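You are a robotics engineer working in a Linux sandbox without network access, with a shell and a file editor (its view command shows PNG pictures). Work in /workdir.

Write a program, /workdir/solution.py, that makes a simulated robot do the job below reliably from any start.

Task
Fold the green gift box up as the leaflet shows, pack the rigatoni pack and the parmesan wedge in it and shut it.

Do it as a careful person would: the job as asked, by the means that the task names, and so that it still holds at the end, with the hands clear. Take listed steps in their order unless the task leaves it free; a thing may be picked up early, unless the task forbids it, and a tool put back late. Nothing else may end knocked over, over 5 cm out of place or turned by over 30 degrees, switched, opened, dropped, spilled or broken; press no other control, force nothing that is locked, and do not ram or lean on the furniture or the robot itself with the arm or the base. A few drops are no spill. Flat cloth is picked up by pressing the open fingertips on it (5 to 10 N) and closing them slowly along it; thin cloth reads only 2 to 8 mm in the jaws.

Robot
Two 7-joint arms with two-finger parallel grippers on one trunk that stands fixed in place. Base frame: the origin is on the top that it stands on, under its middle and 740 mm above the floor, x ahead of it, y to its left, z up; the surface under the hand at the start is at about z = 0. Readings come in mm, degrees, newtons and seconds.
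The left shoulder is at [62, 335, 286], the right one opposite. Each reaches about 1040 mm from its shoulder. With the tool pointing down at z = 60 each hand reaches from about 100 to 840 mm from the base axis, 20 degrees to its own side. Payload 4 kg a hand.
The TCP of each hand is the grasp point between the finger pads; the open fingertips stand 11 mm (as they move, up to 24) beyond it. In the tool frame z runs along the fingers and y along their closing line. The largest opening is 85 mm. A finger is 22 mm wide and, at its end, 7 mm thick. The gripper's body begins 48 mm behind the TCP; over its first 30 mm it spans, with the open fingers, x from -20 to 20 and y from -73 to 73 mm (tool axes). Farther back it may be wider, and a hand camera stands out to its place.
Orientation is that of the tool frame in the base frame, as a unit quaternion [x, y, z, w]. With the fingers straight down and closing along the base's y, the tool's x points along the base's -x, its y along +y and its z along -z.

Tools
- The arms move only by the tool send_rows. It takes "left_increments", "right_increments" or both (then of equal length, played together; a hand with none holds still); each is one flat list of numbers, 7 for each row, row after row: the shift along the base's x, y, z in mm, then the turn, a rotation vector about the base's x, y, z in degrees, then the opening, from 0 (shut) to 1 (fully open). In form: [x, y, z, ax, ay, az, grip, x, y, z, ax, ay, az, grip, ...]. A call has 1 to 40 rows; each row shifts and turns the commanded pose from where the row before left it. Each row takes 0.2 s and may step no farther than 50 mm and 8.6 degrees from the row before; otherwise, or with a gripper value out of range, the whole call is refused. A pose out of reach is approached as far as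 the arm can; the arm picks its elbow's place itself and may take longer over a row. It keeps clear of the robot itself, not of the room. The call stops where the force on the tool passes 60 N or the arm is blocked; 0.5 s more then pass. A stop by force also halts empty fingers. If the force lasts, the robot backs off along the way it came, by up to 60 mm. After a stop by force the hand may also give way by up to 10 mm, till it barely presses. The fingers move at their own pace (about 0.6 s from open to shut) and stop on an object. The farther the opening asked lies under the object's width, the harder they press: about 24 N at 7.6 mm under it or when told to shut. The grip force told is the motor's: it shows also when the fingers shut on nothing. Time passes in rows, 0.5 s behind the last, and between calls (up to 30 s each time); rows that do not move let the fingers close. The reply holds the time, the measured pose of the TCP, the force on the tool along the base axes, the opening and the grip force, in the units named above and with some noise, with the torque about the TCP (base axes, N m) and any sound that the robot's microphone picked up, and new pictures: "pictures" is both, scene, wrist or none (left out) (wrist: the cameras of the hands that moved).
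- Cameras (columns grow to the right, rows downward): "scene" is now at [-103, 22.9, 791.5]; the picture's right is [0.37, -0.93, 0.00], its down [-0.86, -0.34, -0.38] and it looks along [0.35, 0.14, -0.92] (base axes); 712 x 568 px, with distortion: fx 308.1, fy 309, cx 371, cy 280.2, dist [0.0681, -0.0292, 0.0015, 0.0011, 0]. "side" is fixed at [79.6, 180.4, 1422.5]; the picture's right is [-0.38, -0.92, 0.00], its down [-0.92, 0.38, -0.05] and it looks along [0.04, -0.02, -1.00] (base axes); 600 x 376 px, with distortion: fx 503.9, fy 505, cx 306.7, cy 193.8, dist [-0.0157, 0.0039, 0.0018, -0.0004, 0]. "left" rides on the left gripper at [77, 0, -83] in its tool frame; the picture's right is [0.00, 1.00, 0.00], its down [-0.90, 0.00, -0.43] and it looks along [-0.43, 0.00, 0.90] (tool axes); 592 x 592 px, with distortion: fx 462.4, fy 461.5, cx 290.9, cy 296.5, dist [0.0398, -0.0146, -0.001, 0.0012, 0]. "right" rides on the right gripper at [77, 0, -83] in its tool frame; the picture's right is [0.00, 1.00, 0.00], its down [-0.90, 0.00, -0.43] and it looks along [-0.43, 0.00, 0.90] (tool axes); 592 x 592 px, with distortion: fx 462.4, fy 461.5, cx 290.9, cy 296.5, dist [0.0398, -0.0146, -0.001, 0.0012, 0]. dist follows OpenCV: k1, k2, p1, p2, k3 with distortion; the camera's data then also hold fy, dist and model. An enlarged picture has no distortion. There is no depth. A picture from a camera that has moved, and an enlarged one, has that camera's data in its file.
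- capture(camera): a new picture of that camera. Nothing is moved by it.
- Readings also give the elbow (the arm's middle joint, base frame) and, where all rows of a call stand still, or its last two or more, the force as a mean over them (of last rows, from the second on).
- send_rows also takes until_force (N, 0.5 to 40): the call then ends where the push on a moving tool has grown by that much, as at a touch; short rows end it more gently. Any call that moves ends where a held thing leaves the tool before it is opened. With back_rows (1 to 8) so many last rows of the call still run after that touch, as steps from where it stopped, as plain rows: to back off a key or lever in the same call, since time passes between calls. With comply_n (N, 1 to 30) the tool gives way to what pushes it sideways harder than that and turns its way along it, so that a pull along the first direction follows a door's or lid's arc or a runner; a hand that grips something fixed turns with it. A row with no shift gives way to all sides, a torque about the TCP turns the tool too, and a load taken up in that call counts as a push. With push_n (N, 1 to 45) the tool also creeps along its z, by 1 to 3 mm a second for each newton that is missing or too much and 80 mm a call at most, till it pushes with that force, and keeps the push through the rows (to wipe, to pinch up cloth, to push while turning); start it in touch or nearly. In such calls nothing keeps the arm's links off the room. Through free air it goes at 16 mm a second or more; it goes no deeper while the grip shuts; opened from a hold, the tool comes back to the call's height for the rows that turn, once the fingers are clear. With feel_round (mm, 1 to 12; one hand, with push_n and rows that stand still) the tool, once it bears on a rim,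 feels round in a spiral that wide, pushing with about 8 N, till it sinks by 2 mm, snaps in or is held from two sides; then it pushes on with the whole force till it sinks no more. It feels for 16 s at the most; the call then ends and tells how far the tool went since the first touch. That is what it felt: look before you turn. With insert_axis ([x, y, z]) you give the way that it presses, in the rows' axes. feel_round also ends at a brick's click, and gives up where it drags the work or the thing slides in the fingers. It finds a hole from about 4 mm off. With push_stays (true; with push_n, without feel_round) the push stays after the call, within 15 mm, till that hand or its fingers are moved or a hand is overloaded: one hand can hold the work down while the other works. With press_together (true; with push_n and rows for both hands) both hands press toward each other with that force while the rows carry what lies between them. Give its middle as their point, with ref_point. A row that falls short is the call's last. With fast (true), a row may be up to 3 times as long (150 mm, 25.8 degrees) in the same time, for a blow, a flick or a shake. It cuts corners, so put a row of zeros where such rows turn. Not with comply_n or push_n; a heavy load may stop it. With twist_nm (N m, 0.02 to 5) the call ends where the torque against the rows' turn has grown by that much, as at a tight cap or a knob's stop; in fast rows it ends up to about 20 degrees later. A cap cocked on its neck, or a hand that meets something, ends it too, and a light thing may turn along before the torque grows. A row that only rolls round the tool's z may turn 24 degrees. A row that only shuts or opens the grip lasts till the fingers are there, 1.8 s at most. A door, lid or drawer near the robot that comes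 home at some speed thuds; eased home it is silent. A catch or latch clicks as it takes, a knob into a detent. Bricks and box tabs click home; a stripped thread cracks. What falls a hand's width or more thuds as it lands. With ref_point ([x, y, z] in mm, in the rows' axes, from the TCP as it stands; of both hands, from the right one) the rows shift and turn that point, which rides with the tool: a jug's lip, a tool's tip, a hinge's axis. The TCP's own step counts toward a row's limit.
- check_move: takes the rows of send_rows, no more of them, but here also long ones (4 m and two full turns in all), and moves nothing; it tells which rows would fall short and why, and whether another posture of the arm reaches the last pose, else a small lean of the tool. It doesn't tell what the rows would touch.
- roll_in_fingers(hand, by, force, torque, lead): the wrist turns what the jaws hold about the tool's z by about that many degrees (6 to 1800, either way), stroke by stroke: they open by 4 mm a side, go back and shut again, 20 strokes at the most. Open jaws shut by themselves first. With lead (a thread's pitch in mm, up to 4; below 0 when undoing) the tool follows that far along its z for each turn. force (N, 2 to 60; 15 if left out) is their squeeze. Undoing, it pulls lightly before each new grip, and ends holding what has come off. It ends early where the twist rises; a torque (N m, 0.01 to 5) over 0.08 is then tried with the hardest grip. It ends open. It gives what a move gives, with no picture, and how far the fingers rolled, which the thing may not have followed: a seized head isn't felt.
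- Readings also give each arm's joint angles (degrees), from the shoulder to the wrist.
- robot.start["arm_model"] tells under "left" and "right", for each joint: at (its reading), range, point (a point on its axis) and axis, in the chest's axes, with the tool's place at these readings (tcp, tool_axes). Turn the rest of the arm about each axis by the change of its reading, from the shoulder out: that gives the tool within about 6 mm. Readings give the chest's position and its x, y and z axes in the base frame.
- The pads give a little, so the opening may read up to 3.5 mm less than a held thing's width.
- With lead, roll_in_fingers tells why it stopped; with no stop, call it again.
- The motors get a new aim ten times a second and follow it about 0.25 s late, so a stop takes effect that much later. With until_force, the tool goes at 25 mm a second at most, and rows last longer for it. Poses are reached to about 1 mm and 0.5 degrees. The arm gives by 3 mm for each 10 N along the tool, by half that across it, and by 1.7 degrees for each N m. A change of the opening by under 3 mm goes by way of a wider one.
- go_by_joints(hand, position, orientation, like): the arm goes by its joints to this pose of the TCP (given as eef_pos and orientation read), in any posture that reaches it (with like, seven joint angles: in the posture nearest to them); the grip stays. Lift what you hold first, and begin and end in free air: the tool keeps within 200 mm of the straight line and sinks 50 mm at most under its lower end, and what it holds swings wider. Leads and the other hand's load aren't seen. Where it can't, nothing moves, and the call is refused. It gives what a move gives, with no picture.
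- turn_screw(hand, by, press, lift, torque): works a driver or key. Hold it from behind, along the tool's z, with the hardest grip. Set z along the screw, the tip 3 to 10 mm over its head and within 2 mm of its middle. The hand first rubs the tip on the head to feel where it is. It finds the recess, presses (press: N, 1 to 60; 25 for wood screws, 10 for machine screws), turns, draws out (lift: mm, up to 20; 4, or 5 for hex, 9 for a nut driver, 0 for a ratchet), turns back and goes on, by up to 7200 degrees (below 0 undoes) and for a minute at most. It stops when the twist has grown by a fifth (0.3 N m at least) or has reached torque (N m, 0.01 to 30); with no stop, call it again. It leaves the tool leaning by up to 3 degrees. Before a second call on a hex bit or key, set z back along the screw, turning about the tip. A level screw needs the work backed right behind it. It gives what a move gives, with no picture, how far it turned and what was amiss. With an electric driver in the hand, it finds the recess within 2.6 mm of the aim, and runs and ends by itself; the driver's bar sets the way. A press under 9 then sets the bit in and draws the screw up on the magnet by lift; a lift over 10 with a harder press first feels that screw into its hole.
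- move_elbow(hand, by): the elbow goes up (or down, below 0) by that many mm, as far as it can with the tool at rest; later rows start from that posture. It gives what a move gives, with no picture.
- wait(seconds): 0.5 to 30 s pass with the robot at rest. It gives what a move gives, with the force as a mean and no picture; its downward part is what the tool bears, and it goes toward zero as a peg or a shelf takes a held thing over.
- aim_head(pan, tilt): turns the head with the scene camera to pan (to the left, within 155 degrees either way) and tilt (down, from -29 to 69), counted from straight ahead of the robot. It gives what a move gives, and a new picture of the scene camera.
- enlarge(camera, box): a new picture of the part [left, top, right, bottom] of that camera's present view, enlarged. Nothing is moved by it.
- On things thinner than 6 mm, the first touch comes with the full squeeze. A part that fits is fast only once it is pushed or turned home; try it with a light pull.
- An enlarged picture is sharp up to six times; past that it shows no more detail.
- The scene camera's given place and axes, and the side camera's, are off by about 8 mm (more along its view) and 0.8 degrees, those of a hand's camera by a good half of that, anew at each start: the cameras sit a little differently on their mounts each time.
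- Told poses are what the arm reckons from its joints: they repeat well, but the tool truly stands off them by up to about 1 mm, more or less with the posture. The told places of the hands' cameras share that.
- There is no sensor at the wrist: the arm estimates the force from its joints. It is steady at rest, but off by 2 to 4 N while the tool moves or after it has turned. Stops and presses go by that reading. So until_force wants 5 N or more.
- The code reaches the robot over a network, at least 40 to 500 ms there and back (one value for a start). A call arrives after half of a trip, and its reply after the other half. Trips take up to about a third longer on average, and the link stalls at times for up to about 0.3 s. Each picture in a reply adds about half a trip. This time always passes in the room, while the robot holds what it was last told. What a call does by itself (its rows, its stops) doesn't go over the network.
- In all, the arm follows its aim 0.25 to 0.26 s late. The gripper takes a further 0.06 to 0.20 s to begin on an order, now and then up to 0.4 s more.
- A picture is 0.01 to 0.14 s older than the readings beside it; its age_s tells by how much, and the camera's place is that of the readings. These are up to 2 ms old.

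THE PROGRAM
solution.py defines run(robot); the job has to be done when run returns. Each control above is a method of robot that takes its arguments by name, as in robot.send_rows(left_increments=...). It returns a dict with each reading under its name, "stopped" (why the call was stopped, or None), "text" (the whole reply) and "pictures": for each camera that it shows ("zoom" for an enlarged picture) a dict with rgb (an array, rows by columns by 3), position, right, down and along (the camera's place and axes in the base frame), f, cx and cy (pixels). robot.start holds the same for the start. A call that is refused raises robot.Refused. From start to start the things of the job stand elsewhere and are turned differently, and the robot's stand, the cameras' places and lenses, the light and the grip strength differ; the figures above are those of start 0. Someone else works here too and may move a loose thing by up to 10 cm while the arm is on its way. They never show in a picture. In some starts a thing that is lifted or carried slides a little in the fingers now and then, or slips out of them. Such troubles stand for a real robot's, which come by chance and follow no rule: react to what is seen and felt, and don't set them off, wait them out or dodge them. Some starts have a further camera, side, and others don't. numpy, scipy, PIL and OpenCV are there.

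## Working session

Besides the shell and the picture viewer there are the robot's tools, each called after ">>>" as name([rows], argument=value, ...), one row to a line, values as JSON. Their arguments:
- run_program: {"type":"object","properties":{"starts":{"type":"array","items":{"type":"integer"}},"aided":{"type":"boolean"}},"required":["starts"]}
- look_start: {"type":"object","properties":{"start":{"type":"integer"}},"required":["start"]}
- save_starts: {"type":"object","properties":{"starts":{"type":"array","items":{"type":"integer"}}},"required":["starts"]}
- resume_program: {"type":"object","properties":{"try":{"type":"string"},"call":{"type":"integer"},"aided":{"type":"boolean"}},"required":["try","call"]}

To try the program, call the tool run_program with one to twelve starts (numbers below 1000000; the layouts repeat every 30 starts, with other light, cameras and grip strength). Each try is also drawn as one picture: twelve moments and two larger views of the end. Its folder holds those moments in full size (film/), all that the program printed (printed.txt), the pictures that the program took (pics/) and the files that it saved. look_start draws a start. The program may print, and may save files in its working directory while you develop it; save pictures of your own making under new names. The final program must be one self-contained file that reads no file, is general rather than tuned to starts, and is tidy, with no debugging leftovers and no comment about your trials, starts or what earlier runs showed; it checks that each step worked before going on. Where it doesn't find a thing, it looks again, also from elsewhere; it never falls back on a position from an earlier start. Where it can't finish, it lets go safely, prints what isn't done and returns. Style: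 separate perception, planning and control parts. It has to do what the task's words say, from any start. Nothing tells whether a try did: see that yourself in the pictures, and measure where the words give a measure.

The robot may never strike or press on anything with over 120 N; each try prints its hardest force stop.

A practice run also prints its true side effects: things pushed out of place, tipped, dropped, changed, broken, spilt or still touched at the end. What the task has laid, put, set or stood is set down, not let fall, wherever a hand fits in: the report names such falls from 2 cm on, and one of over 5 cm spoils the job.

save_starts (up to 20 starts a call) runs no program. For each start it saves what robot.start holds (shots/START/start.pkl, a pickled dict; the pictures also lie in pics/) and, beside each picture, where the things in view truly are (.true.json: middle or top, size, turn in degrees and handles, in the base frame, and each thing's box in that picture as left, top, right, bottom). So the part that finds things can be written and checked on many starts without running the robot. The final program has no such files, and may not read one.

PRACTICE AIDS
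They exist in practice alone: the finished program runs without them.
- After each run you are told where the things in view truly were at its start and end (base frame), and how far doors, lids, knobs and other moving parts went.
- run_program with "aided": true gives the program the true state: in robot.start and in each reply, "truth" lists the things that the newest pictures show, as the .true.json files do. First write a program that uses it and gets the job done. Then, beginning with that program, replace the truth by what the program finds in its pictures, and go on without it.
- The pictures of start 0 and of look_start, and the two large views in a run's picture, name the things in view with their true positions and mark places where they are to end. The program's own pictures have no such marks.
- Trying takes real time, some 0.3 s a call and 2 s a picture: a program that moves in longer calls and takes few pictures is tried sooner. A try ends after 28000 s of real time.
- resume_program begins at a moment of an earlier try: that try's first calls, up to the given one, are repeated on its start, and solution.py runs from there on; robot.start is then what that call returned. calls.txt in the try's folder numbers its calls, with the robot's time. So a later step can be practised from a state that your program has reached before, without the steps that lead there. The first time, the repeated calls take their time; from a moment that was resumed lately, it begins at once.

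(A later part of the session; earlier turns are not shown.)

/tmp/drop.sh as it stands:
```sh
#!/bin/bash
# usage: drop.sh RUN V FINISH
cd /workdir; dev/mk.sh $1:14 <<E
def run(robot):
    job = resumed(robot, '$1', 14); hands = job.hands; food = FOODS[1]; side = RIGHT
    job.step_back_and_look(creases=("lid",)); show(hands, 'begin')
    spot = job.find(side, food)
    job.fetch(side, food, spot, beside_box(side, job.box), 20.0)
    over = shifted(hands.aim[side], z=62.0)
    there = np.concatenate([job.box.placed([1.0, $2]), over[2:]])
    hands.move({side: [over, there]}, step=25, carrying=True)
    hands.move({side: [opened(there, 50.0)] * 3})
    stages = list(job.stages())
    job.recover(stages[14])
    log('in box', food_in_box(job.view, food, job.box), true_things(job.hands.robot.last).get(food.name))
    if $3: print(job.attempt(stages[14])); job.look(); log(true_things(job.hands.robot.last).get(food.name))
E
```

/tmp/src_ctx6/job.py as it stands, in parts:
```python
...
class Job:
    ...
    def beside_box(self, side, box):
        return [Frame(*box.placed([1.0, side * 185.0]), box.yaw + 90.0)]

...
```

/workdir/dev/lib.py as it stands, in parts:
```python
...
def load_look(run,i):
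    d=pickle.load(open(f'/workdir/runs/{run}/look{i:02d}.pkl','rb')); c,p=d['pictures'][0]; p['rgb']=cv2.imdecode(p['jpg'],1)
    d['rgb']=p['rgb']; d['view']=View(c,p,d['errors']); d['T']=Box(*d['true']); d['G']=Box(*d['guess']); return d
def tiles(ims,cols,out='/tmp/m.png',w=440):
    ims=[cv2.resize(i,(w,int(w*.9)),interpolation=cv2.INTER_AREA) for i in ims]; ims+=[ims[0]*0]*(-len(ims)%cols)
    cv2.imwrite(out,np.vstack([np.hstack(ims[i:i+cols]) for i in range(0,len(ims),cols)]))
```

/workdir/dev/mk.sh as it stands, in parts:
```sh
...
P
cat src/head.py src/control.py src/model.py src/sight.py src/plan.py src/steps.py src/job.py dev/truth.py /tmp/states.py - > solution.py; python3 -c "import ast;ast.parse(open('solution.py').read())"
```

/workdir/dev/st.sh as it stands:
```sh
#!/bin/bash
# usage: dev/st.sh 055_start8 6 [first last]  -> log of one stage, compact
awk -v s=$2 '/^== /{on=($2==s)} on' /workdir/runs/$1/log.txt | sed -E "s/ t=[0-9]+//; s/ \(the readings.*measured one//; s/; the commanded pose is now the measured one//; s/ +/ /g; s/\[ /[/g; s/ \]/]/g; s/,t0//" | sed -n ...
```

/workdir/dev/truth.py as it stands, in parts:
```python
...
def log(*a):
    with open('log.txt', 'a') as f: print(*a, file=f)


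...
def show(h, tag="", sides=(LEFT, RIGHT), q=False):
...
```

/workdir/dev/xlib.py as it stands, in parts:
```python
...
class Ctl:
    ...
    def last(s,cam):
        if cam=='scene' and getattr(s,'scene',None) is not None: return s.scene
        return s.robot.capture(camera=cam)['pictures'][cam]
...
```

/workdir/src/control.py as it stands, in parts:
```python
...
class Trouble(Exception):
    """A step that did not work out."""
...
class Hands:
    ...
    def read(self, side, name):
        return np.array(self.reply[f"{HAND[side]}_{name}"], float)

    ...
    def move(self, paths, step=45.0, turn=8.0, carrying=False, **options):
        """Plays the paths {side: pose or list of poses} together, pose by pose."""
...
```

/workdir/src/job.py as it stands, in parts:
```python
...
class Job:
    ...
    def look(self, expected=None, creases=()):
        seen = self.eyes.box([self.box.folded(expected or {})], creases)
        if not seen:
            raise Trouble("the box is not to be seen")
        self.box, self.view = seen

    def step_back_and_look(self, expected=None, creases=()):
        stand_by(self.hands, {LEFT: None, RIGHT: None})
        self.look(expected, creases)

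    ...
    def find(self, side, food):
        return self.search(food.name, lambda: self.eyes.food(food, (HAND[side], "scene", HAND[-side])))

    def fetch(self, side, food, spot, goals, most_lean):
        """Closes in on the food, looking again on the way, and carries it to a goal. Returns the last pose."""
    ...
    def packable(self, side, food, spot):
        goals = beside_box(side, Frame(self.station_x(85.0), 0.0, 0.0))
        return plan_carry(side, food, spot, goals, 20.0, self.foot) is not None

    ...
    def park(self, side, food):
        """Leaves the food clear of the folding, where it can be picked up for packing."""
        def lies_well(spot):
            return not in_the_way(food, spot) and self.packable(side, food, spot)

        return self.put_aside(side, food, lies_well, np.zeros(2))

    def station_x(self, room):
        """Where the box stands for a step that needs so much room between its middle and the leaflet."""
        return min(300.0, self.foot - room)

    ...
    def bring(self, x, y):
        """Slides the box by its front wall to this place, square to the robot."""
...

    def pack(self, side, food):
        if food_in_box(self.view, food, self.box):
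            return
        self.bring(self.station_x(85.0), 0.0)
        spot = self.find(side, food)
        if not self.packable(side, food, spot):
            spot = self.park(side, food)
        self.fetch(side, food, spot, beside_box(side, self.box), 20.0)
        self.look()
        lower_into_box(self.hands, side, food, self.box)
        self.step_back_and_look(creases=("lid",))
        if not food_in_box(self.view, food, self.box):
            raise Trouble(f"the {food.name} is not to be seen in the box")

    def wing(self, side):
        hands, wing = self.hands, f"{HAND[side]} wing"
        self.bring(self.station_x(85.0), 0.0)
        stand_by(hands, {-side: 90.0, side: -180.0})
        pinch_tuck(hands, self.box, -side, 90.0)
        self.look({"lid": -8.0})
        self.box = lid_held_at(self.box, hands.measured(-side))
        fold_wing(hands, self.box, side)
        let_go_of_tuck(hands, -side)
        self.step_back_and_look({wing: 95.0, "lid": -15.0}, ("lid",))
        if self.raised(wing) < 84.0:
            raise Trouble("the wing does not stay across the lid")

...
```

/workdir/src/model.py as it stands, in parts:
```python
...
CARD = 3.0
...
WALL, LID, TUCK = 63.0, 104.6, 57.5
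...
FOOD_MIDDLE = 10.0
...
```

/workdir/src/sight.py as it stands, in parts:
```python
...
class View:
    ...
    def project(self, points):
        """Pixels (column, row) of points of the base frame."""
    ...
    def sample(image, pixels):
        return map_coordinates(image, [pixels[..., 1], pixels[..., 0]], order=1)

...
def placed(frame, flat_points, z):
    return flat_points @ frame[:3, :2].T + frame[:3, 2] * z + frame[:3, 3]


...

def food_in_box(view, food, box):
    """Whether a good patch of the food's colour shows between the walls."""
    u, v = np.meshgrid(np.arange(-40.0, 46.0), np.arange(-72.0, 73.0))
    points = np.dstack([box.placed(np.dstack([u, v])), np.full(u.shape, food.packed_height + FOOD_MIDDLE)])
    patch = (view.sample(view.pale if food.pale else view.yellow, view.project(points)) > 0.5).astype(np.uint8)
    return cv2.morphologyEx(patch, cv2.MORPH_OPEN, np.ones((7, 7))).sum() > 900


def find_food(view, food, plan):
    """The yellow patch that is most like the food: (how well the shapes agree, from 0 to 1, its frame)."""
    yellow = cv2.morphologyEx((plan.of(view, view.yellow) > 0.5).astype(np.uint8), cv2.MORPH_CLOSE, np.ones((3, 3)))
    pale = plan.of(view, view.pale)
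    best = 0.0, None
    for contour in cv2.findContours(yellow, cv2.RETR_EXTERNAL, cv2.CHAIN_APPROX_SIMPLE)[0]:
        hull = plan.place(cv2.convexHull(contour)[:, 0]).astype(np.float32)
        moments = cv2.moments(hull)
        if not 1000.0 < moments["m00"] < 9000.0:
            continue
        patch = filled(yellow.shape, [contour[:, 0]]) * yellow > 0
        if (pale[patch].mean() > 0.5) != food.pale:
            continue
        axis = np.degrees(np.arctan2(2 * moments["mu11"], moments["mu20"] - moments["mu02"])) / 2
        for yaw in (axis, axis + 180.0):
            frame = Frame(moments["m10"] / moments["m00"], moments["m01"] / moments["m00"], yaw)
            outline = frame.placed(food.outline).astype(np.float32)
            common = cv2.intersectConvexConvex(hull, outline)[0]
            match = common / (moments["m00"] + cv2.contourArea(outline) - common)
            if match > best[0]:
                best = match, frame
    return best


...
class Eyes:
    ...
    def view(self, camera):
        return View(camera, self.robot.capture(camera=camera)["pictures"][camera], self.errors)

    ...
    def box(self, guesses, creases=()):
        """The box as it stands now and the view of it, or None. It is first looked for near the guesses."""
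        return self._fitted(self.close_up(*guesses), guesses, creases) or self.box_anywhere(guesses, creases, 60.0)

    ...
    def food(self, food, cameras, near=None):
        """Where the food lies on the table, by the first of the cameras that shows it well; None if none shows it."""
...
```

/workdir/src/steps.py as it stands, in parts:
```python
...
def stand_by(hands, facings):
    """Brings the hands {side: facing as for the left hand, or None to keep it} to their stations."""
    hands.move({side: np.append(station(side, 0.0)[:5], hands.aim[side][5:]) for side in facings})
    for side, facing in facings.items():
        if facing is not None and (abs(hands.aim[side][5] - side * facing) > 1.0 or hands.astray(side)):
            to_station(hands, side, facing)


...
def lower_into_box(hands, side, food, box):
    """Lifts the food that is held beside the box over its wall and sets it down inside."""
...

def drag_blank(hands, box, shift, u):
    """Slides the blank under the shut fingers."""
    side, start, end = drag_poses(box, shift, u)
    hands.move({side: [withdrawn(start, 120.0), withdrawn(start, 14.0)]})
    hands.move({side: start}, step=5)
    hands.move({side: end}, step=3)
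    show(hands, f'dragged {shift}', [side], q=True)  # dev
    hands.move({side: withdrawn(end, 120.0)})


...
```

```bash
cd /workdir; cat src/plan.py; cat dev/truth.py; ls runs/067_start148 runs/067_start148/*/
```

```text
# ---------------------------------------------------------------------------------------------
# Planning: hand poses and paths
# ---------------------------------------------------------------------------------------------
def on_flap(radius, angle):
    """(out, up) from its crease of a point on the underside of a flap folded by `angle`."""
    return np.array([radius * cosd(angle) + CARD / 2 * sind(angle),
                     radius * sind(angle) + CARD / 2 * (1 - cosd(angle))])


def lifting_arc(length, angles, squeeze):
    """(out, up) of fingers that press `squeeze` mm into a flap's edge and raise it."""
    return [on_flap(length, a) - squeeze * np.array([cosd(a), sind(a) / 2]) for a in angles]


def flap_pose(box, flap, side, out, up, aside=0.0):
    """The sides of both fingers toward the edge of a flap, `out` from its crease.
    As `aside` goes to 1 the fingers draw together on their own side, to leave room for the other hand."""
    if flap == "inner":
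        return box.pose(0.0, side * (STRIP_MIDDLE + out + HALF_PAD), up,
                        lean_v=side * 1.0, facing=side * -90.0, gap=10.0)
    _, (hinge, _), (way, _) = CREASES[flap]
    return box.pose(hinge + way * (out + HALF_PAD), side * 44.0 * aside, up,
                    lean_u=way * 1.5, lean_v=side * 4.0 * aside, facing=side * -180.0, gap=FULL_GAP - 70.0 * aside)


# For each fold angle of an ear: the height of the fingers, their leans along u and v and their facing.
# They keep the gripper's linkage off the ear's top edge. Under the lid's wing a back ear is only reached from the side.
EAR_POSTURES = {-1: ((-32, 12, -19, 0, -190), (10, 12, -21, 0, -195), (35, 17, -19, 3, -195), (60, 25, -11, 6, -190),
                     (90, 30, 0, 9, -180), (120, 22, 10, 9, -180), (155, 11, 17, 6, -180)),
                1: ((33, 27, -10, 9, -177), (60, 27, -7, 9, -178), (90, 28, -5, 9, -180), (120, 22, -10, 9, -180),
                    (155, 11, -15, 6, -180))}
FROM_THE_SIDE = (-40, 20, -7, 39, 90), (-13, 20, -5, 38, 90), (40, 20, 0, 36, 90), (115, 22, 2, 32, 150)
# Joint angles at which the wrist, not the elbow, makes the hand lean sideways.
WRIST_TURNED = [3.0, 30.0, 0.0, 138.0, -86.0, 37.0, -10.0]


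def ear_pose(box, wall, side, angle, postures=None):
    """Shut fingers against the outer face of an ear folded by `angle`; wall is 1 at the back, -1 in front."""
    angles, *columns = zip(*postures or EAR_POSTURES[wall])
    z, lean_u, lean_v, facing = (np.interp(angle, angles, column) for column in columns)
    along, outward = np.array([-wall * sind(angle), cosd(angle)]), np.array([wall * cosd(angle), sind(angle)])
    hinge = np.array([wall * (HALF_DEPTH + z * cosd(box.folds["back" if wall > 0 else "front"])), EAR_HINGE])
    u, v = hinge + 36.0 * along + (CARD / 2 + np.abs(outward) @ [HALF_PAD, 10.0]) * outward
    return box.pose(u, side * v, z, lean_u, side * lean_v, side * facing)


def straddle_pose(box, side, v, z, lean, gap, outer):
    """Fingers across a side wall, with the end of the outer or the inner pad at (v, z)."""
    half = (-1 if outer else 1) * gap / 2
    return box.pose(0.0, side * (v + half * cosd(lean)), z - half * sind(lean), 8.0, side * lean, side * -178.0, gap)


def roll_pose(box, side, u, z, lean, gap):
    """Fingers on both faces of a rolled side wall."""
    return box.pose(u, side * (HALF_WIDTH - STRIP / 2), z, lean_u=lean, facing=side * -178.0, gap=gap)


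def lid_pose(box, side, back, lid, lean=0.0, depth=-9.5, gap=0.0, du=0.0):
    """The fingers `depth` below the tuck flap's crease, with the back wall and the lid folded by these angles."""
    u = HALF_DEPTH + WALL * cosd(back) + LID * cosd(back + lid) - depth * sind(lean)
    z = CARD / 2 + WALL * sind(back) + LID * sind(back + lid) - depth * cosd(lean)
    return box.pose(u + du, side * 25.0, z, lean_u=lean, facing=side * -90.0, gap=gap)


def station(side, facing, aside=False):
    """A pose in free air beside the box, or far aside of it, where a hand waits and turns."""
    x, y, z = (310.0, 335.0, 240.0) if aside else (280.0, 210.0, 215.0)
    return hand_pose(x, side * y, z, facing=side * facing, gap=FULL_GAP * aside)


def tuck_pinch(box, side, facing, lid, lean, above=9.0, gap=0.0):
    """Fingers across the tuck flap of the standing box, their ends `above` its crease."""
    u, _, z = box.folded({"lid": lid}).spot("lid", TUCK_HINGE, 0.0)
    return box.pose(u + above * sind(lean), side * 35.0, z + above * cosd(lean), lean, side * 6.0, side * facing, gap)


def wing_pose(box, side, angle, radius=42.0):
    """Shut fingers against the outer face of a wing of the raised lid."""
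    along, outward = np.array([sind(angle), cosd(angle)]), np.array([-cosd(angle), sind(angle)])
    inward, v = [CARD / 2, WING_HINGE] + radius * along + (CARD / 2 + np.abs(outward) @ [HALF_PAD, 9.0]) * outward
    u, _, z = box.spot("lid", LID_HINGE + 63.0, 0.0, inward)
    lean_u = np.interp(angle, [0.0, 90.0, 160.0], [2.0, -5.0, -16.0])
    lean_v = np.interp(angle, [60.0, 160.0], [8.0, 13.0])
    return box.pose(u, side * v, z, lean_u, side * lean_v, side * -180.0)


def lid_held_at(box, pose):
    """The box with its lid as fingers at this pose hold it, just above the tuck flap's crease."""
    u, _, z = box.spot("back", LID_HINGE, 0.0)
    return box.folded({"lid": np.degrees(np.arctan2(pose[2] - z, box.local(pose[:2])[0] - u)) - box.folds["back"]})


def tuck_end_hook(box, side, behind, above):
    """Open fingers astride the end of the tuck flap, the farther one so far behind and above it."""
    u, _, z = box.spot("tuck", TUCK_HINGE + TUCK, 0.0)
    return box.pose(u + behind - FULL_GAP / 2, side * 38.0, z + above, -4.0, side * 10.0, side * 90.0, FULL_GAP)


def tuck_end_push(box, side, lid, ahead=0.0):
    """The sides of both fingers against the end of the tuck flap, from in front."""
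    u, _, z = box.folded({"lid": lid}).spot("tuck", TUCK_HINGE + TUCK, 0.0)
    return box.pose(u - HALF_PAD - ahead, side * 35.0, max(z - 22.0, 12.0), -6.0, side * 4.0, side * -170.0, 30.0)


def tucked_in(box):
    u, _, z = box.spot("tuck", TUCK_HINGE + TUCK, 0.0)
    return u > -HALF_DEPTH - 8.0 and z < WALL - 3.0


def lid_angle(box):
    """How far the lid has come round from lying flat behind the box: 90 is upright, 180 is shut."""
    return box.folds["back"] + box.folds["lid"]


def corner_pose(box, side, lid, tuck, on_lid, on_tuck, clear=0.0):
    """One finger end on the lid and one on the tuck flap, so far from the crease between them."""
    folded = box.folded({"lid": lid, "tuck": tuck})
    rear = folded.spot("lid", TUCK_HINGE - on_lid, 0.0, 0.0)
    front = folded.spot("tuck", TUCK_HINGE + on_tuck, 0.0, -clear)
    (u, _, z), (du, _, dz) = (rear + front) / 2, rear - front
    return box.pose(u, side * 38.0, z, np.degrees(np.arctan2(-dz, du)), side * 3.0, side * -90.0, np.hypot(du, dz))


def hook_pose(box, side, lid, lean, on_lid=12.0, gap=FULL_GAP):
    """Open fingers over the tuck flap, the farther one against the back of the lid."""
    u, _, z = box.folded({"lid": lid}).spot("lid", TUCK_HINGE - on_lid, 0.0, 0.0)
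    return box.pose(u - gap / 2 * cosd(lean), side * 38.0, z + gap / 2 * sind(lean),
                    lean, side * 3.0, side * -90.0, gap)


def profile_pose(box, side):
    """A pose from which the hand's camera sees the lid from the side."""
    x, y = np.clip([box.x + 20.0, side * box.y + 155.0], [280.0, 60.0], [340.0, 175.0])
    return hand_pose(x, side * y, 215.0, lean_y=side * 35.0, facing=side * 90.0, gap=FULL_GAP)


def wall_top_pose(box, side):
    """Open fingers on the top of a finished side wall, clear of the lid."""
    return box.pose(-2.0, side * 94.0, WALL + CARD + 1.0, lean_v=side * 21.0, facing=side * 90.0, gap=70.0)


def lid_hold_pose(box, side):
    """Shut fingers on the flat lid, leaning away from the hand at the tuck flap."""
    return box.pose(160.0, side * 32.0, 0.0, lean_v=side * 21.0, facing=side * 90.0)


def blank_shift(box, foot):
    """How far the flat blank lies from where its tuck flap can be lifted."""
    end = min(foot, 430.0) - 55.0 - 49.0 * abs(sind(box.yaw))
    return np.array([end - box.placed([TUCK_HINGE + TUCK, 0.0])[0], -box.placed([110.0, 0.0])[1]])


def drag_poses(box, shift, u):
    """The nearer hand, and from where to where it rubs over the flat card at `u`. The card slips, and lags behind."""
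    middle = box.placed([u, 0.0])
    side = LEFT if middle[1] > 0.0 else RIGHT
    start = middle - 0.2 * shift
    end = start + shift * (1.35 + 4.0 / np.linalg.norm(shift))
    near = min((start - shoulder(side)[:2], end - shoulder(side)[:2]), key=np.linalg.norm)
    heading = np.degrees(np.arctan2(near[1], near[0]))
    lean = np.degrees(np.arcsin(max(0.0, 268.0 - np.linalg.norm(near)) / WRIST_TO_TIP))
    return side, *(hand_pose(*point, HALF_PAD * sind(lean) + 1.0, lean * cosd(heading), lean * sind(heading), heading)
                   for point in (start, end))


def lookouts():
    """Pairs of poses from which the hands' cameras see what is hidden from the head's."""
    return [{side: hand_pose(x, side * y, 250.0, facing=side * facing, gap=FULL_GAP) for side in HAND}
            for x, y, facing in ((260.0, 300.0, -60.0), (360.0, 180.0, 0.0), (300.0, 220.0, -120.0))]


def calibration_poses(box):
    """Pairs of poses from which the hands' cameras see the flat blank from several sides."""
    x, y = box.placed([80.0, 0.0])
    return [{side: hand_pose(max(x + ahead, 70.0 + out), y + side * out, 215.0, facing=side * facing, gap=FULL_GAP)
             for side in HAND}
            for ahead, out, facing in ((110.0, 130.0, 0.0), (20.0, 130.0, 80.0), (90.0, 180.0, -70.0))]


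def awkwardness(side, pose, foot):
    """What speaks against a low hand pose; infinite where the arm cannot take it or would meet something."""
    def room_to_leaflet(point):
        return (foot - point[0]) * cosd(LEAFLET_LEAN) + point[2] * sind(LEAFLET_LEAN)

    wrist, twist = wrist_of(pose), abs(azimuth(side, pose) - pose[5])
    camera, *knuckles = pose[:3] + np.array([[92, 0, -107], [0, 55, -88], [0, -55, -88]]) @ tool_axes(pose).T
    if (arm_reach(side, pose) < SHORTEST_REACH + 8.0 or twist > 163.0
            or room_to_leaflet(wrist) < 70.0 or camera[2] < 42.0
            or min(np.hypot(*point[:2]) for point in (wrist, camera, camera - shoulder(side))) < 110.0):
        return np.inf
    return (np.interp(min(map(room_to_leaflet, (camera, *knuckles))), [-100.0, 20.0, 35.0], [5000.0, 15.0, 0.0])
            + np.interp(abs(wrist[1]) - WIDEST_WRIST, [-5.0, 25.0, 400.0], [0.0, 55.0, 90.0])
            + 0.1 * max(0.0, twist - 130.0))


def plan_carry(side, food, spot, goals, most_lean, foot, facing_now=None):
    """The easiest way to carry food level from `spot` to one of the `goals` {frame: cost}, as poses on the table.
    The food first comes away from the leaflet. Near its own shoulder the arm only reaches down if the hand leans,
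    which it can along the food's length."""
    best = np.inf, None
    for turn, lean in product((0.0, 180.0), np.arange(-most_lean, most_lean + 1, 5.0)):
        def pose_at(x, y, yaw):
            height = max(food.grip_height, 3.0 + HALF_PAD * sind(abs(lean)))
            return Frame(x, y, yaw).pose(0.0, 0.0, height, lean, 0.0, turn)

        first = pose_at(spot.x, spot.y, spot.yaw)
        heading = azimuth(side, first)
        start = np.array([spot.x, spot.y, heading + wrapped(first[5] - heading) - turn])
        clear = np.minimum(start, [foot - FOOD_TO_LEAFLET, np.inf, np.inf])
        lift = [pose_at(*start), pose_at(*clear)]
        base = abs(lean) + max(awkwardness(side, pose, foot) for pose in lift)
        if facing_now is not None:
            base += abs(start[2] + turn - facing_now)
        for goal, half_turns in product(goals, (-1, 0, 1)):
            spin = wrapped(2 * (goal.yaw - start[2])) / 2 + 180.0 * half_turns
            cost = base + 0.05 * abs(spin) + goals[goal]
            if cost < best[0]:
                way = [pose_at(*place) for place in np.linspace(clear, [goal.x, goal.y, start[2] + spin], 7)[1:]]
                cost += sum(awkwardness(side, pose, foot) for pose in way)
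                best = min(best, (cost, lift + way), key=lambda plan: plan[0])
    return best[1]


def grip_following(grip, spot):
    """A planned grip, moved to where the food is now seen; None if that is too far off for the plan to hold."""
    turn = wrapped(2 * (spot.yaw - grip[5])) / 2
    if np.hypot(*spot.local(grip[:2])) > 16.0 or abs(turn) > 10.0:
        return None
    return Frame(spot.x, spot.y, turn).pose(0.0, 0.0, *grip[2:])


def beside_box(side, box):
    return {Frame(*box.placed([1.0, side * 185.0]), box.yaw + 90.0): 0.0}


def parking_spots(side, foot):
    """{frame: cost} of places beside the room that the folding takes up, and of some only good for a new grip."""
    best = min(330.0, foot - FOOD_TO_LEAFLET)
    spots = {Frame(x, side * (348.0 + 0.4 * abs(yaw)), yaw): 0.05 * (best - x) + 0.1 * abs(yaw)
             for x, yaw in product(np.linspace(best, 230.0, 4), (0.0, 20.0, -20.0, 35.0, -35.0))}
    return spots | {Frame(x, side * y, yaw): 100.0
                    for x, y, yaw in product((best, 260.0), (320.0, 250.0), (0.0, 45.0, 90.0, 135.0))}


def room_to_blank(food, spot, box, shift):
    """The least distance between the food and the flat blank while that slides by `shift`."""
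    corners = spot.placed(food.outline)
    rim = np.vstack([corners, (corners + np.roll(corners, 1, axis=0)) / 2])
    points = box.local(np.vstack([rim - part * shift for part in np.linspace(0.0, 1.15, 7)]))
    return min(-cv2.pointPolygonTest(outline.astype(np.float32), tuple(point), True)
               for outline in OUTLINES.values() for point in points)


def in_the_way(food, spot):
    return np.abs(spot.placed(food.outline)[:, 1]).min() < 296.0 or abs(spot.y) < 330.0




# ---- dev only
np.set_printoptions(precision=1, suppress=True, linewidth=200)
TN = {"front wall": "front", "back wall": "back", "lid": "lid", "tuck flap": "tuck"}
for _n in ("left", "right"):
    TN.update({f"{_n} front ear": f"{_n} front ear", f"{_n} back ear": f"{_n} back ear", f"{_n} lid wing": f"{_n} wing",
               f"{_n} outer wall": f"{_n} outer", f"{_n} wall top": f"{_n} strip", f"{_n} inner wall": f"{_n} inner"})
SHORT = {"front": "F", "back": "B", "lid": "L", "tuck": "T"}
for _n in ("left", "right"):
    SHORT.update({f"{_n} front ear": _n[0] + "Ef", f"{_n} back ear": _n[0] + "Eb", f"{_n} wing": _n[0] + "W",
                  f"{_n} outer": _n[0] + "O", f"{_n} strip": _n[0] + "S", f"{_n} inner": _n[0] + "I"})
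PIV = {"front": (-HALF_DEPTH, 0), "back": (HALF_DEPTH, 0), "lid": (LID_HINGE, 0), "tuck": (TUCK_HINGE, 0)}
for _s, _n in HAND.items():
    PIV.update({f"{_n} outer": (0, _s * HALF_WIDTH), f"{_n} strip": (0, _s * (HALF_WIDTH + WALL)), f"{_n} inner": (0, _s * INNER_HINGE)})
KNOWN = {}
SHOWN = {}


def log(*a):
    with open('log.txt', 'a') as f: print(*a, file=f)


def true_things(reply):
    return {t["name"]: t for t in reply.get("truth", [])}


def true_box(reply):
    T = true_things(reply)
    folds = {TN[k[15:]]: t["now"] for k, t in T.items() if k[15:] in TN}
    KNOWN.update(folds)
    b = T["green gift box"]
    box = Box(b["centre"][0], b["centre"][1], wrapped(b["yaw"] + 90), dict(KNOWN))
    P = [((0, 0), b["centre"][:2])]
    for k, t in T.items():
        n = TN.get(k[15:])
        if n in PIV and (CREASES[n][0] == 'floor' or (CREASES[n][0] in folds and CREASES[CREASES[n][0]][0] == 'floor')): P.append((box.spot(n, *PIV[n])[:2], t["pivot"][:2]))
    a, w = np.array([p[0] for p in P], float), np.array([p[1] for p in P], float)
    if len(P) >= 3 and np.ptp(a, axis=0).max() > 100:
        a0, w0 = a - a.mean(0), w - w.mean(0)
        yaw = np.degrees(np.arctan2((a0[:, 0] * w0[:, 1] - a0[:, 1] * w0[:, 0]).sum(), (a0 * w0).sum()))
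        c = w.mean(0) - np.array([[cosd(yaw), -sind(yaw)], [sind(yaw), cosd(yaw)]]) @ a.mean(0)
        box = box.moved_to(*c, yaw)
    box.tilt = b["tilt"]
    return box


def show(h, tag="", sides=(LEFT, RIGHT), q=False):
    o = f"{tag} t={h.reply['time']:.0f}"
    for s in sides:
        o += f" |{HAND[s][0]} e={(h.measured(s) - h.aim[s])[:3]} F={h.read(s, 'contact_force').round().astype(int)} w={h.read(s, 'grip_width')}"
        if q: o += f" q={h.read(s, 'joint angles').round().astype(int)} ey={h.read(s, 'elbow')[1]:.0f}"
    if "green gift box" in true_things(h.reply):
        b = true_box(h.reply)
        o += f" | {b.x:.1f},{b.y:.1f},{b.yaw:.1f},t{b.tilt} " + " ".join(f"{SHORT[k]}{v:.0f}" for k, v in b.folds.items() if abs(v - SHOWN.get(k, 0)) >= 1.5)
        SHOWN.update({k: v for k, v in b.folds.items() if abs(v - SHOWN.get(k, 0)) >= 1.5})
    log(o)



import pickle, traceback
LOOKS = []


class Spy:
    """Passes calls on, counts them and keeps the last reply."""
    def __init__(s, robot): s.robot, s.start, s.Refused, s.n, s.last = robot, robot.start, robot.Refused, 0, robot.start; s.wide = {}
    def __getattr__(s, name):
        def call(**k):
            s.n += 1; s.last = getattr(s.robot, name)(**k)
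            ex = [l[:150] for l in s.last["text"].split("\n") if l and not l.startswith(("time", "left_", "right_", "chest", "head pan", "left joints allow", "right joints allow", "stops so far", "hardest press"))] if name in ('send_rows', 'go_by_joints') else []
            if ex: log('   !', s.n, name, *ex)
            for h in ('left',):
                if h + '_elbow' in s.last:
                    e = s.last[h + '_elbow']; w = np.array(s.last[h + '_eef_pos']) - Rotation.from_quat(s.last[h + '_orientation']).as_matrix()[:, 2] * 310
                    y = max(abs(e[1]) + 35, abs(w[1]))
                    if y > 385 and abs(y - s.wide.get(h, 0)) > 8: log('   WIDE', s.n, h, 'elbow %.0f wrist %.0f' % (e[1], w[1]))
                    s.wide[h] = y
            return s.last
        return call


def save_look(kind, pictures, **k):
    for c, p in pictures: p['jpg'] = cv2.imencode('.png', p['rgb'])[1]
    pickle.dump(dict(kind=kind, pictures=[(c, {a: b for a, b in p.items() if a != 'rgb'}) for c, p in pictures], **k), open(f'look{len(LOOKS):02d}.pkl', 'wb')); LOOKS.append(kind)


RealEyes, RealJob = Eyes, Job


class DevEyes(Eyes):
    cheat = False
    def close_up(s, *boxes):
        view = RealEyes.close_up(s, *boxes); s.shot = s.robot.last; return view
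    def box_anywhere(s, guesses, creases, turned):
        return s.box(guesses, creases, turned) if turned > 100 else RealEyes.box_anywhere(s, guesses, creases, turned)
    def box(s, guesses, creases=(), turned=None):
        b, view = (RealEyes.box(s, guesses, creases) if turned is None else RealEyes.box_anywhere(s, guesses, creases, turned)) or (None, None)
        r = s.shot; guess = guesses[0]
        if 'truth' in r and 'green gift box' in true_things(r):
            t = true_box(r)
            if b: log('  LOOK', len(LOOKS), 'call', s.robot.n, 'true %.1f %.1f %.1f' % (t.x, t.y, t.yaw), 'err %.1f %.1f %.1f share %.2f' % (b.x - t.x, b.y - t.y, b.yaw - t.yaw, fit_box([view], b, s.reaches[-1:])[1]), *(f'{SHORT[c]} {b.folds[c]:.0f}/{t.folds[c]:.0f}' for c in creases))
        else:
            t = b or guess
            if b: log('  LOOK', len(LOOKS), 'call', s.robot.n, 'seen %.1f %.1f %.1f' % (t.x, t.y, t.yaw), *(f'{SHORT[c]} {b.folds[c]:.0f}' for c in creases))
        save_look('box', [('scene', dict(r['pictures']['zoom']))], guess=(guess.x, guess.y, guess.yaw, guess.folds), true=(t.x, t.y, t.yaw, t.folds), errors=dict(s.errors), creases=creases, truth=r.get('truth'))
        if b is None: log('  NOT SEEN'); return None
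        return (Box(t.x, t.y, t.yaw, t.folds) if s.cheat else b), view
    def lid(s, box, camera):
        try: b = RealEyes.lid(s, box, camera)
        except Trouble: b = None
        r = s.robot.last; t = true_box(r) if 'truth' in r and 'green gift box' in true_things(r) else (b or box)
        log('  LID', len(LOOKS), 'call', s.robot.n, *(f'{SHORT[c]} {b.folds[c]:.0f}/{t.folds[c]:.0f}' for c in ('back', 'lid', 'tuck') if b))
        save_look('lid', [(camera, dict(r['pictures'][camera]))], guess=(box.x, box.y, box.yaw, box.folds), true=(t.x, t.y, t.yaw, t.folds), errors=dict(s.errors), creases=(), truth=r.get('truth'))
        if b is None: raise Trouble('the lid is not to be seen')
        return b
    def calibrate(s, box, views):
        b = RealEyes.calibrate(s, box, views)
        if 'truth' not in s.robot.last: return b
        t = true_box(s.robot.last); log('  CALIB err %.1f %.1f %.1f' % (b.x - t.x, b.y - t.y, b.yaw - t.yaw), *s.errors.values())
        return t if s.cheat else b
    def leaflet_foot(s, box):
        f = RealEyes.leaflet_foot(s, box); t = true_things(s.robot.last).get('leaflet')
        if t: log('  FOOT %.0f true %.0f y %.0f yaw %.0f' % (f, t['centre'][0] - 96.5, t['centre'][1], wrapped(t['yaw'] + 90)))
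        return f
    def food(s, food, cameras, near=None):
        f = RealEyes.food(s, food, cameras, near); t = true_things(s.robot.last).get(food.name)
        log('  FOOD', food.name, cameras, f and np.array([f.x, f.y, f.yaw]), t and f and (Frame(*t['centre'][:2], t['yaw']).local([f.x, f.y]), round(wrapped(2 * (f.yaw - t['yaw'])) / 2)))
        return f


def dev_run(robot, cheat=False, first=0, last=99, setup=None, attempts=2):
    global Eyes, ATTEMPTS
    robot = Spy(robot); DevEyes.cheat = cheat; Eyes = DevEyes; ATTEMPTS = attempts
    job = Job(robot)
    if setup: setup(job)
    for i, stage in enumerate(job.stages()):
        if not first <= i <= last: continue
        log('==', i, stage.name, 'call', robot.n)
        pickle.dump(dict(box=job.box and (job.box.x, job.box.y, job.box.yaw, job.box.folds), foot=job.foot, worker=job.worker, errors=dict(job.eyes.errors), call=robot.n), open(f'state{i:02d}.pkl', 'wb'))
        try: done = job.attempt(stage)
        except Exception as e: log(traceback.format_exc()); print(repr(e)[:200]); done = False
        if not done: print('FAILED', i, stage.name, 'call', robot.n); log('FAILED'); break
    else:
        if last > 20: job.hands.wait(30); job.look(); show(job.hands, 'later')
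        print('done', robot.n); log('DONE')
    job.leave()


def resumed(robot, run, stage):
    """A job with the knowledge that `run` had at the start of `stage`."""
    global Eyes
    Eyes = DevEyes; robot = Spy(robot); job = Job(robot); d = STATES[run, stage]
    job.box = d['box'] and Box(*d['box']); job.foot, job.worker = d['foot'], d['worker']
    job.eyes.errors.update({k: np.array(v) for k, v in d['errors'].items()})
    if stage > 3: job.eyes.reaches, job.eyes.unsure = (12.0, 6.0, 3.0, 2.5), ()
    return job
runs/067_start148:
calls.txt
film
film.png
log.txt
look00.pkl
look01.pkl
pics
printed.txt
solution.py

runs/067_start148/film/:
00_0s.png
01_52s.png
02_77s.png
03_122s.png
04_153s.png
05_217s.png
06_274s.png
07_390s.png
08_500s.png
09_707s.png
10_829s.png
11_933s.png

runs/067_start148/pics/:
381_zoom.json
381_zoom.png
382_scene.json
382_scene.png
384_zoom.json
384_zoom.png
386_right.json
386_right.png
388_right.json
388_right.png
390_right.json
390_right.png
405_zoom.json
405_zoom.png
```

View /workdir/runs/067_start148/pics/405_zoom.png

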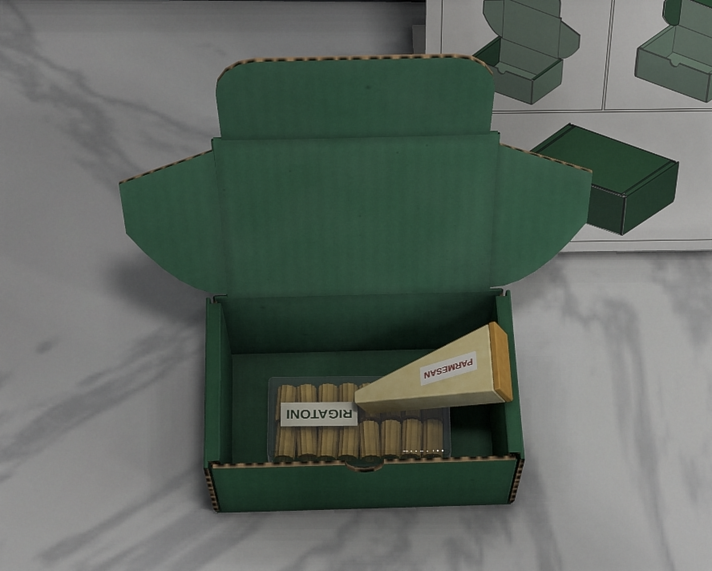

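```bash
cd /workdir; cp -r src /tmp/src_067; python3 - <<'P'
import re
p='src/sight.py'; s=open(p).read()
old=s[s.index('def food_in_box'):s.index('def find_food')]
new='''def level_patch(view, image, box, us, vs, z):
    """Where the image is set, on a level grid over the box with rows `vs` and columns `us`."""
    places = box.placed(np.dstack(np.meshgrid(us, vs)))
    return view.sample(image, view.project(np.dstack([places, np.full(places.shape[:2], z)]))) > 0.5


def food_in_box(view, food, box):
    """Whether a good patch of the food's colour shows between the walls."""
    patch = level_patch(view, view.pale if food.pale else view.yellow, box,
                        np.arange(-40.0, 46.0), np.arange(-72.0, 73.0), food.packed_height + FOOD_MIDDLE)
    return cv2.morphologyEx(patch.astype(np.uint8), cv2.MORPH_OPEN, np.ones((7, 7))).sum() > 900


def food_on_wall(view, box, side):
    """The u at which food lies on the top of a side wall, or None."""
    us = np.arange(-44.0, 45.0)
    covered = level_patch(view, view.yellow, box, us, side * np.arange(80.0, 85.0), WALL + CARD).all(axis=0)
    return us[covered].mean() if covered.sum() > 5 else None


'''
open(p,'w').write(s.replace(old,new))
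P
cat dev/lib.py; sed -n 1,400p runs/065_start148/log.txt | grep -n -E "^==|LOOK" | tail -32
```

```text
import numpy as np, cv2, pickle, sys, glob, os
G={}; exec(compile(''.join(open(f'/workdir/src/{n}.py').read() for n in ('head','control','model','sight','plan') if os.path.exists(f'/workdir/src/{n}.py')),'all','exec'),G)
globals().update({k:v for k,v in G.items() if not k.startswith('__')})
np.set_printoptions(precision=2,suppress=True,linewidth=200)
def overlay(view,rgb,box,reach=3,sc=1):
    im=cv2.resize(np.ascontiguousarray(rgb[...,::-1]),None,fx=sc,fy=sc,interpolation=cv2.INTER_CUBIC); im=(255*(im/255.)**0.7).astype(np.uint8)
    for f in view.faces(box).values(): cv2.polylines(im,[np.round(((view.project(f)+.5)*sc-.5)*8).astype(np.int32)],True,(255,0,255),1,cv2.LINE_AA,3)
    o=Outline(view,box,reach); m=o.misses(box.frames())
    for p,e in zip(o.seen,m): cv2.circle(im,tuple(np.round(((p+.5)*sc-.5)*8).astype(int)),12,(0,255,255) if abs(e)<1.2 else (0,0,255),-1,cv2.LINE_AA,3)
    return im
def load_look(run,i):
    d=pickle.load(open(f'/workdir/runs/{run}/look{i:02d}.pkl','rb')); c,p=d['pictures'][0]; p['rgb']=cv2.imdecode(p['jpg'],1)
    d['rgb']=p['rgb']; d['view']=View(c,p,d['errors']); d['T']=Box(*d['true']); d['G']=Box(*d['guess']); return d
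def tiles(ims,cols,out='/tmp/m.png',w=440):
    ims=[cv2.resize(i,(w,int(w*.9)),interpolation=cv2.INTER_AREA) for i in ims]; ims+=[ims[0]*0]*(-len(ims)%cols)
    cv2.imwrite(out,np.vstack([np.hstack(ims[i:i+cols]) for i in range(0,len(ims),cols)]))
90:  LOOK 12 call 207 seen 292.4 -55.9 -0.3 B 78 L -21
94:== 10 stand the walls upright call 207
95:  LOOK 13 call 215 seen 292.3 55.8 -0.3 L -22
98:  LOOK 14 call 220 seen 292.4 56.0 -0.3
101:  LOOK 15 call 229 seen 293.1 55.8 -0.0 B 86 L -21
103:== 11 roll the right wall call 229
105:  LOOK 16 call 235 seen 294.1 55.8 -0.1
118:  LOOK 17 call 259 seen 298.4 56.0 1.0 L -14
119:== 12 roll the left wall call 259
120:  LOOK 18 call 267 seen 300.2 -100.0 -0.2 L -15
123:  LOOK 19 call 272 seen 299.8 -99.5 -0.5
137:  LOOK 20 call 296 seen 310.7 -101.4 1.9 L -16
138:== 13 pack the rigatoni pack call 296
139:  LOOK 21 call 303 seen 299.9 2.9 -0.1 L -16
146:  LOOK 22 call 321 seen 299.7 2.9 0.1
148:  LOOK 23 call 330 seen 305.7 1.0 1.7 L -18
149:== 14 pack the parmesan wedge call 330
155:  LOOK 24 call 344 seen 305.5 1.1 1.5
157:  LOOK 25 call 353 seen 306.5 1.2 1.5 L -18
158:== 15 fold the right wing call 353
160:  LOOK 26 call 360 seen 300.1 2.1 1.0
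163:  LOOK 27 call 367 seen 299.7 1.6 0.9 L -11
165:== 16 fold the left wing call 367
167:  LOOK 28 call 374 seen 295.4 0.7 1.6
170:  LOOK 29 call 381 seen 295.3 1.3 1.3 L -11
172:== 17 shut the lid call 381
174:  LOOK 31 call 387 seen 296.2 1.3 1.2
176:  LOOK 32 call 392 seen 296.3 1.0 1.3
182:  LOOK 34 call 407 seen 295.2 0.7 0.9
184:  LOOK 35 call 412 seen 295.3 0.4 1.1
204:  LOOK 37 call 438 seen 296.4 -0.2 0.8
205:  LOOK 38 call 440 seen 296.4 -0.1 0.8
```

```bash
cd /workdir; cat > /tmp/wall.py <<'E'
import sys,re; sys.path.insert(0,'dev')
from lib import *
n=bad=0
for run in sorted(glob.glob('runs/06[235]_*')):
    run=run[5:]; stage=None; last={}
    for l in open(f'runs/{run}/log.txt'):
        if l.startswith('=='): stage=int(l.split()[1])
        m=re.match(r'  LOOK (\d+)',l)
        if m and stage in (12,13,14): last[stage]=int(m.group(1))
    for st,i in last.items():
        d=load_look(run,i); r=[food_on_wall(d['view'],d['T'],s) for s in (1,-1)]; n+=1
        mx=max(level_patch(d['view'],d['view'].yellow,d['T'],np.arange(-44,45.),s*np.arange(80,85.),66.).sum() for s in (1,-1))
        if r!=[None,None] or mx: bad+=1; print(run,st,i,r,mx)
print(n,bad)
d=load_look('067_start148',1); print([food_on_wall(d['view'],d['T'],s) for s in (1,-1)])
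v=d['view']; P=level_patch(v,v.yellow,d['T'],np.arange(-44,45.,2),-np.arange(70,95.),66.)
for k,r in zip(range(70,95),P): print(k,''.join('#' if x else '.' for x in r))
E
python3 /tmp/wall.py
```

```text
065_start130 14 31 [None, np.float64(4.0)] 74
98 1
[None, np.float64(4.5)]
70 ............#########################........
71 ............##########################.......
72 ............##########################.......
73 ............##########################.......
74 ............###########################......
75 .............##########################......
76 .............###########################.....
77 ............############################.....
78 ............############################.....
79 ............############################.....
80 .............###########################.....
81 .............##########################......
82 .............#########################.......
83 .............########################........
84 .............########################........
85 .............#######################.........
86 ..............##.###.##############..........
87 .............................................
88 .............................................
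89 .............................................
90 .............................................
91 .............................................
92 .............................................
93 .............................................
94 .............................................
```

```bash
cd /workdir; W=220 dev/st.sh 065_start130 14; W=220 dev/st.sh 065_start130 15; python3 - <<'E'
import sys; sys.path.insert(0,'dev')
from lib import *
tiles([load_look('065_start130',i)['rgb'][...,::-1].copy() for i in (30,31,33,34,36,38)],3,w=520)
E
```

```text
== 14 pack the parmesan wedge call 365
 FOOD parmesan wedge ('right', 'scene', 'left') [275.6 -361.4 217.1] None
 FOOD parmesan wedge ['right'] [276.6 -361.6 217.5] None
 FOOD parmesan wedge ['right'] [275.5 -361.7 217.6] None
grip parmesan wedge |r e=[0.7 1.2 1.3] F=[-1 -2 2] w=35.5 q=[9 32 11 141 2 15 37] ey=-300
 ! 378 send_rows stopped in row 4 (right hand): the held thing left the tool
TROUBLE stopped in row 4 (right hand): the held thing left the tool |l e=[0. 0. 0.] F=[0 1 1] w=85.0 q=[19 -5 19 122 2 63 -1] ey=346 |r e=[0. 0. 0.] F=[0 -1 2] w=0.0 q=[45 30 4 132 14 24 37] ey=-184
 LOOK 29 call 384 seen 286.7 0.4 0.6
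 FOOD parmesan wedge ('right', 'scene', 'left') [284.9 -235.8 256.8] None
 FOOD parmesan wedge ['right'] [285. -236.4 255.6] None
 FOOD parmesan wedge ['right'] [284.6 -236.7 255.6] None
grip parmesan wedge |r e=[0.2 0.6 1.8] F=[0 -2 2] w=35.1 q=[30 31 4 141 10 12 39] ey=-227
carried |r e=[-0.1 -0.3 1.] F=[0 0 -1] w=35.1 q=[36 29 0 136 13 19 41] ey=-214
 LOOK 30 call 400 seen 286.7 0.1 0.1
 ! 401 send_rows stopped in row 11 (right hand): the held thing left the tool
TROUBLE stopped in row 11 (right hand): the held thing left the tool |l e=[0. 0. 0.] F=[-1 -1 0] w=85.0 q=[17 -4 18 122 1 62 -1] ey=344 |r e=[0. 0. 0.] F=[-1 1 0] w=0.0 q=[53 31 -6 107 8 47 27] ey=-161
 LOOK 31 call 407 seen 286.7 0.3 0.5
== 15 fold the right wing call 407
upright |l e=[1.8 -0.6 4.4] F=[3 2 8] w=3.1 q=[38 17 -6 107 -3 51 -133] ey=258
 LOOK 32 call 414 seen 277.3 -0.9 0.6
162 |l e=[2. -0.7 4.2] F=[1 2 10] w=3.1 |r e=[-0.1 0.6 -0.] F=[0 2 -1] w=0.0
wing free |l e=[1.8 -0.6 4.2] F=[2 1 7] w=3.1 |r e=[0.3 -0.4 0.8] F=[0 3 -2] w=0.0
 LOOK 33 call 421 seen 276.5 -0.8 0.4 L -12
 RIM right wing 94.0 0.75
```

View /tmp/m.png

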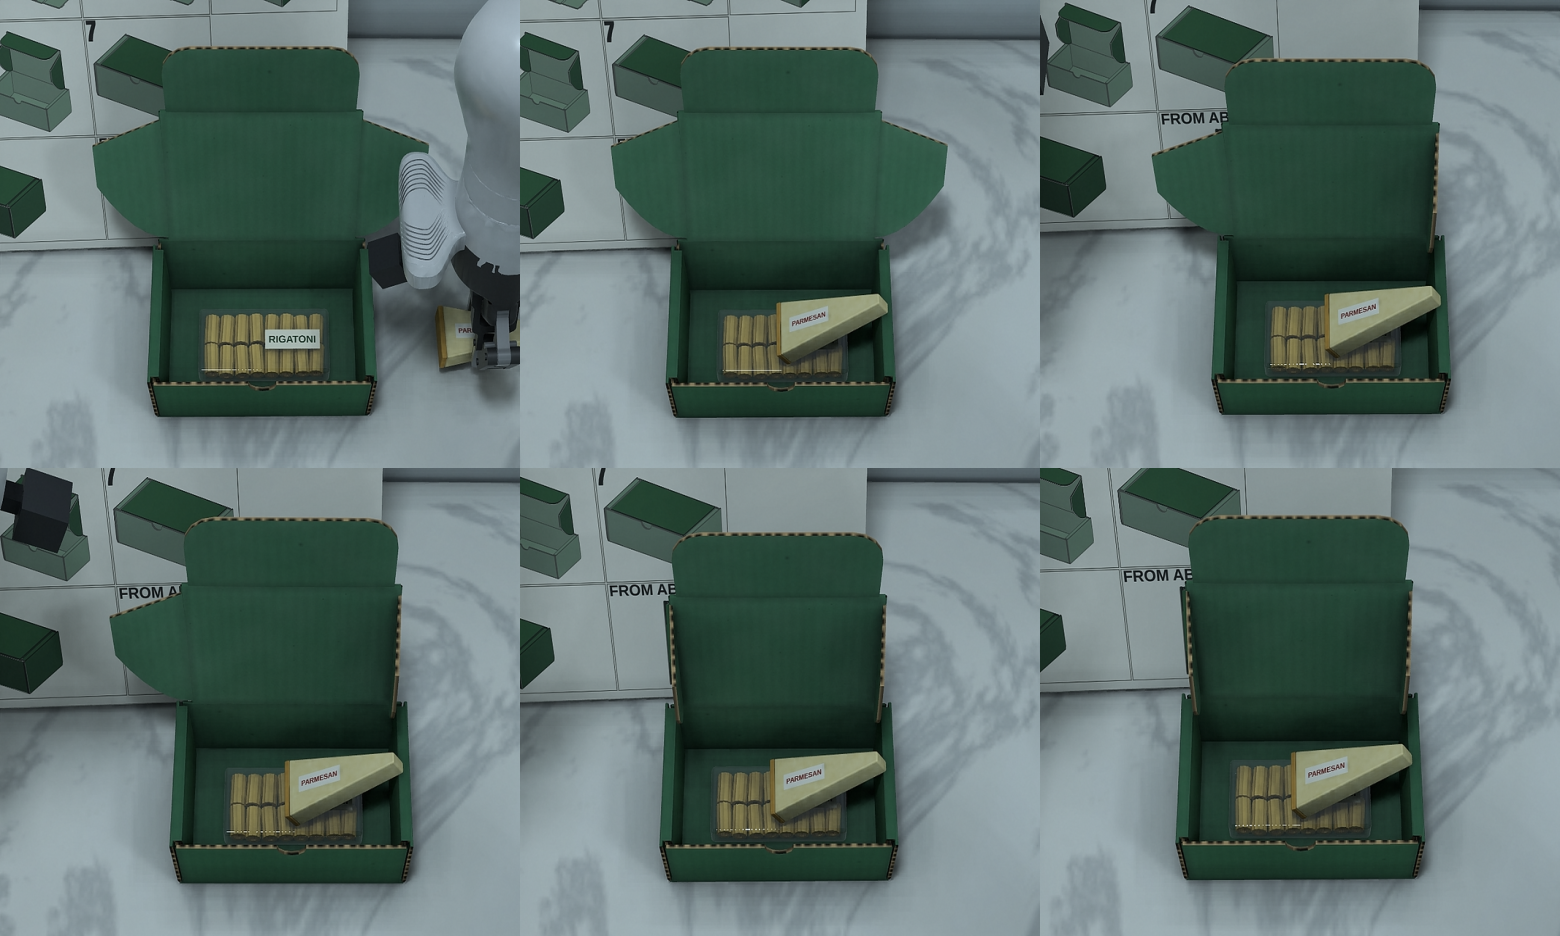

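```bash
cd /workdir; python3 - <<'P'
p='src/steps.py'; s=open(p).read()
new='''def push_off_wall(hands, box, side, u):
    """Pushes food that lies across a side wall at `u` into the box, and presses its high end down."""
    def pose(v, z):
        return box.pose(u, side * v, z, lean_u=-5.0, facing=side * 90.0)

    stand_by(hands, {side: 90.0})
    hands.move({side: [pose(165.0, 150.0), pose(165.0, 100.0)]})
    hands.move({side: [pose(165.0, WALL + 7.0), pose(58.0, WALL + 7.0), pose(62.0, 45.0)]}, until_force=10.0)
    show(hands, 'pushed in', [side], q=True)  # dev
    hands.move({side: pose(62.0, 150.0)})
    stand_by(hands, {side: 0.0})


def drag_blank('''
open(p,'w').write(s.replace('def drag_blank(',new))
p='src/job.py'; s=open(p).read()
old=s[s.index('    def pack(self'):s.index('    def wing(self')]
new='''    def carry_in(self, side, food):
        self.bring(self.station_x(85.0), 0.0)
        spot = self.find(side, food)
        if not self.packable(side, food, spot):
            spot = self.park(side, food)
        self.fetch(side, food, spot, beside_box(side, self.box), 20.0)
        self.look()
        lower_into_box(self.hands, side, food, self.box)
        self.step_back_and_look(creases=("lid",))

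    def pack(self, side, food):
        on_wall = food_on_wall(self.view, self.box, side)
        if on_wall is not None:
            push_off_wall(self.hands, self.box, side, on_wall)
            self.step_back_and_look(creases=("lid",))
        elif not food_in_box(self.view, food, self.box):
            self.carry_in(side, food)
        if not food_in_box(self.view, food, self.box) or food_on_wall(self.view, self.box, side) is not None:
            raise Trouble(f"the {food.name} does not lie in the box")

'''
open(p,'w').write(s.replace(old,new))
P
/tmp/drop.sh 065_start148 -80 1
```

```text
(no output)
```

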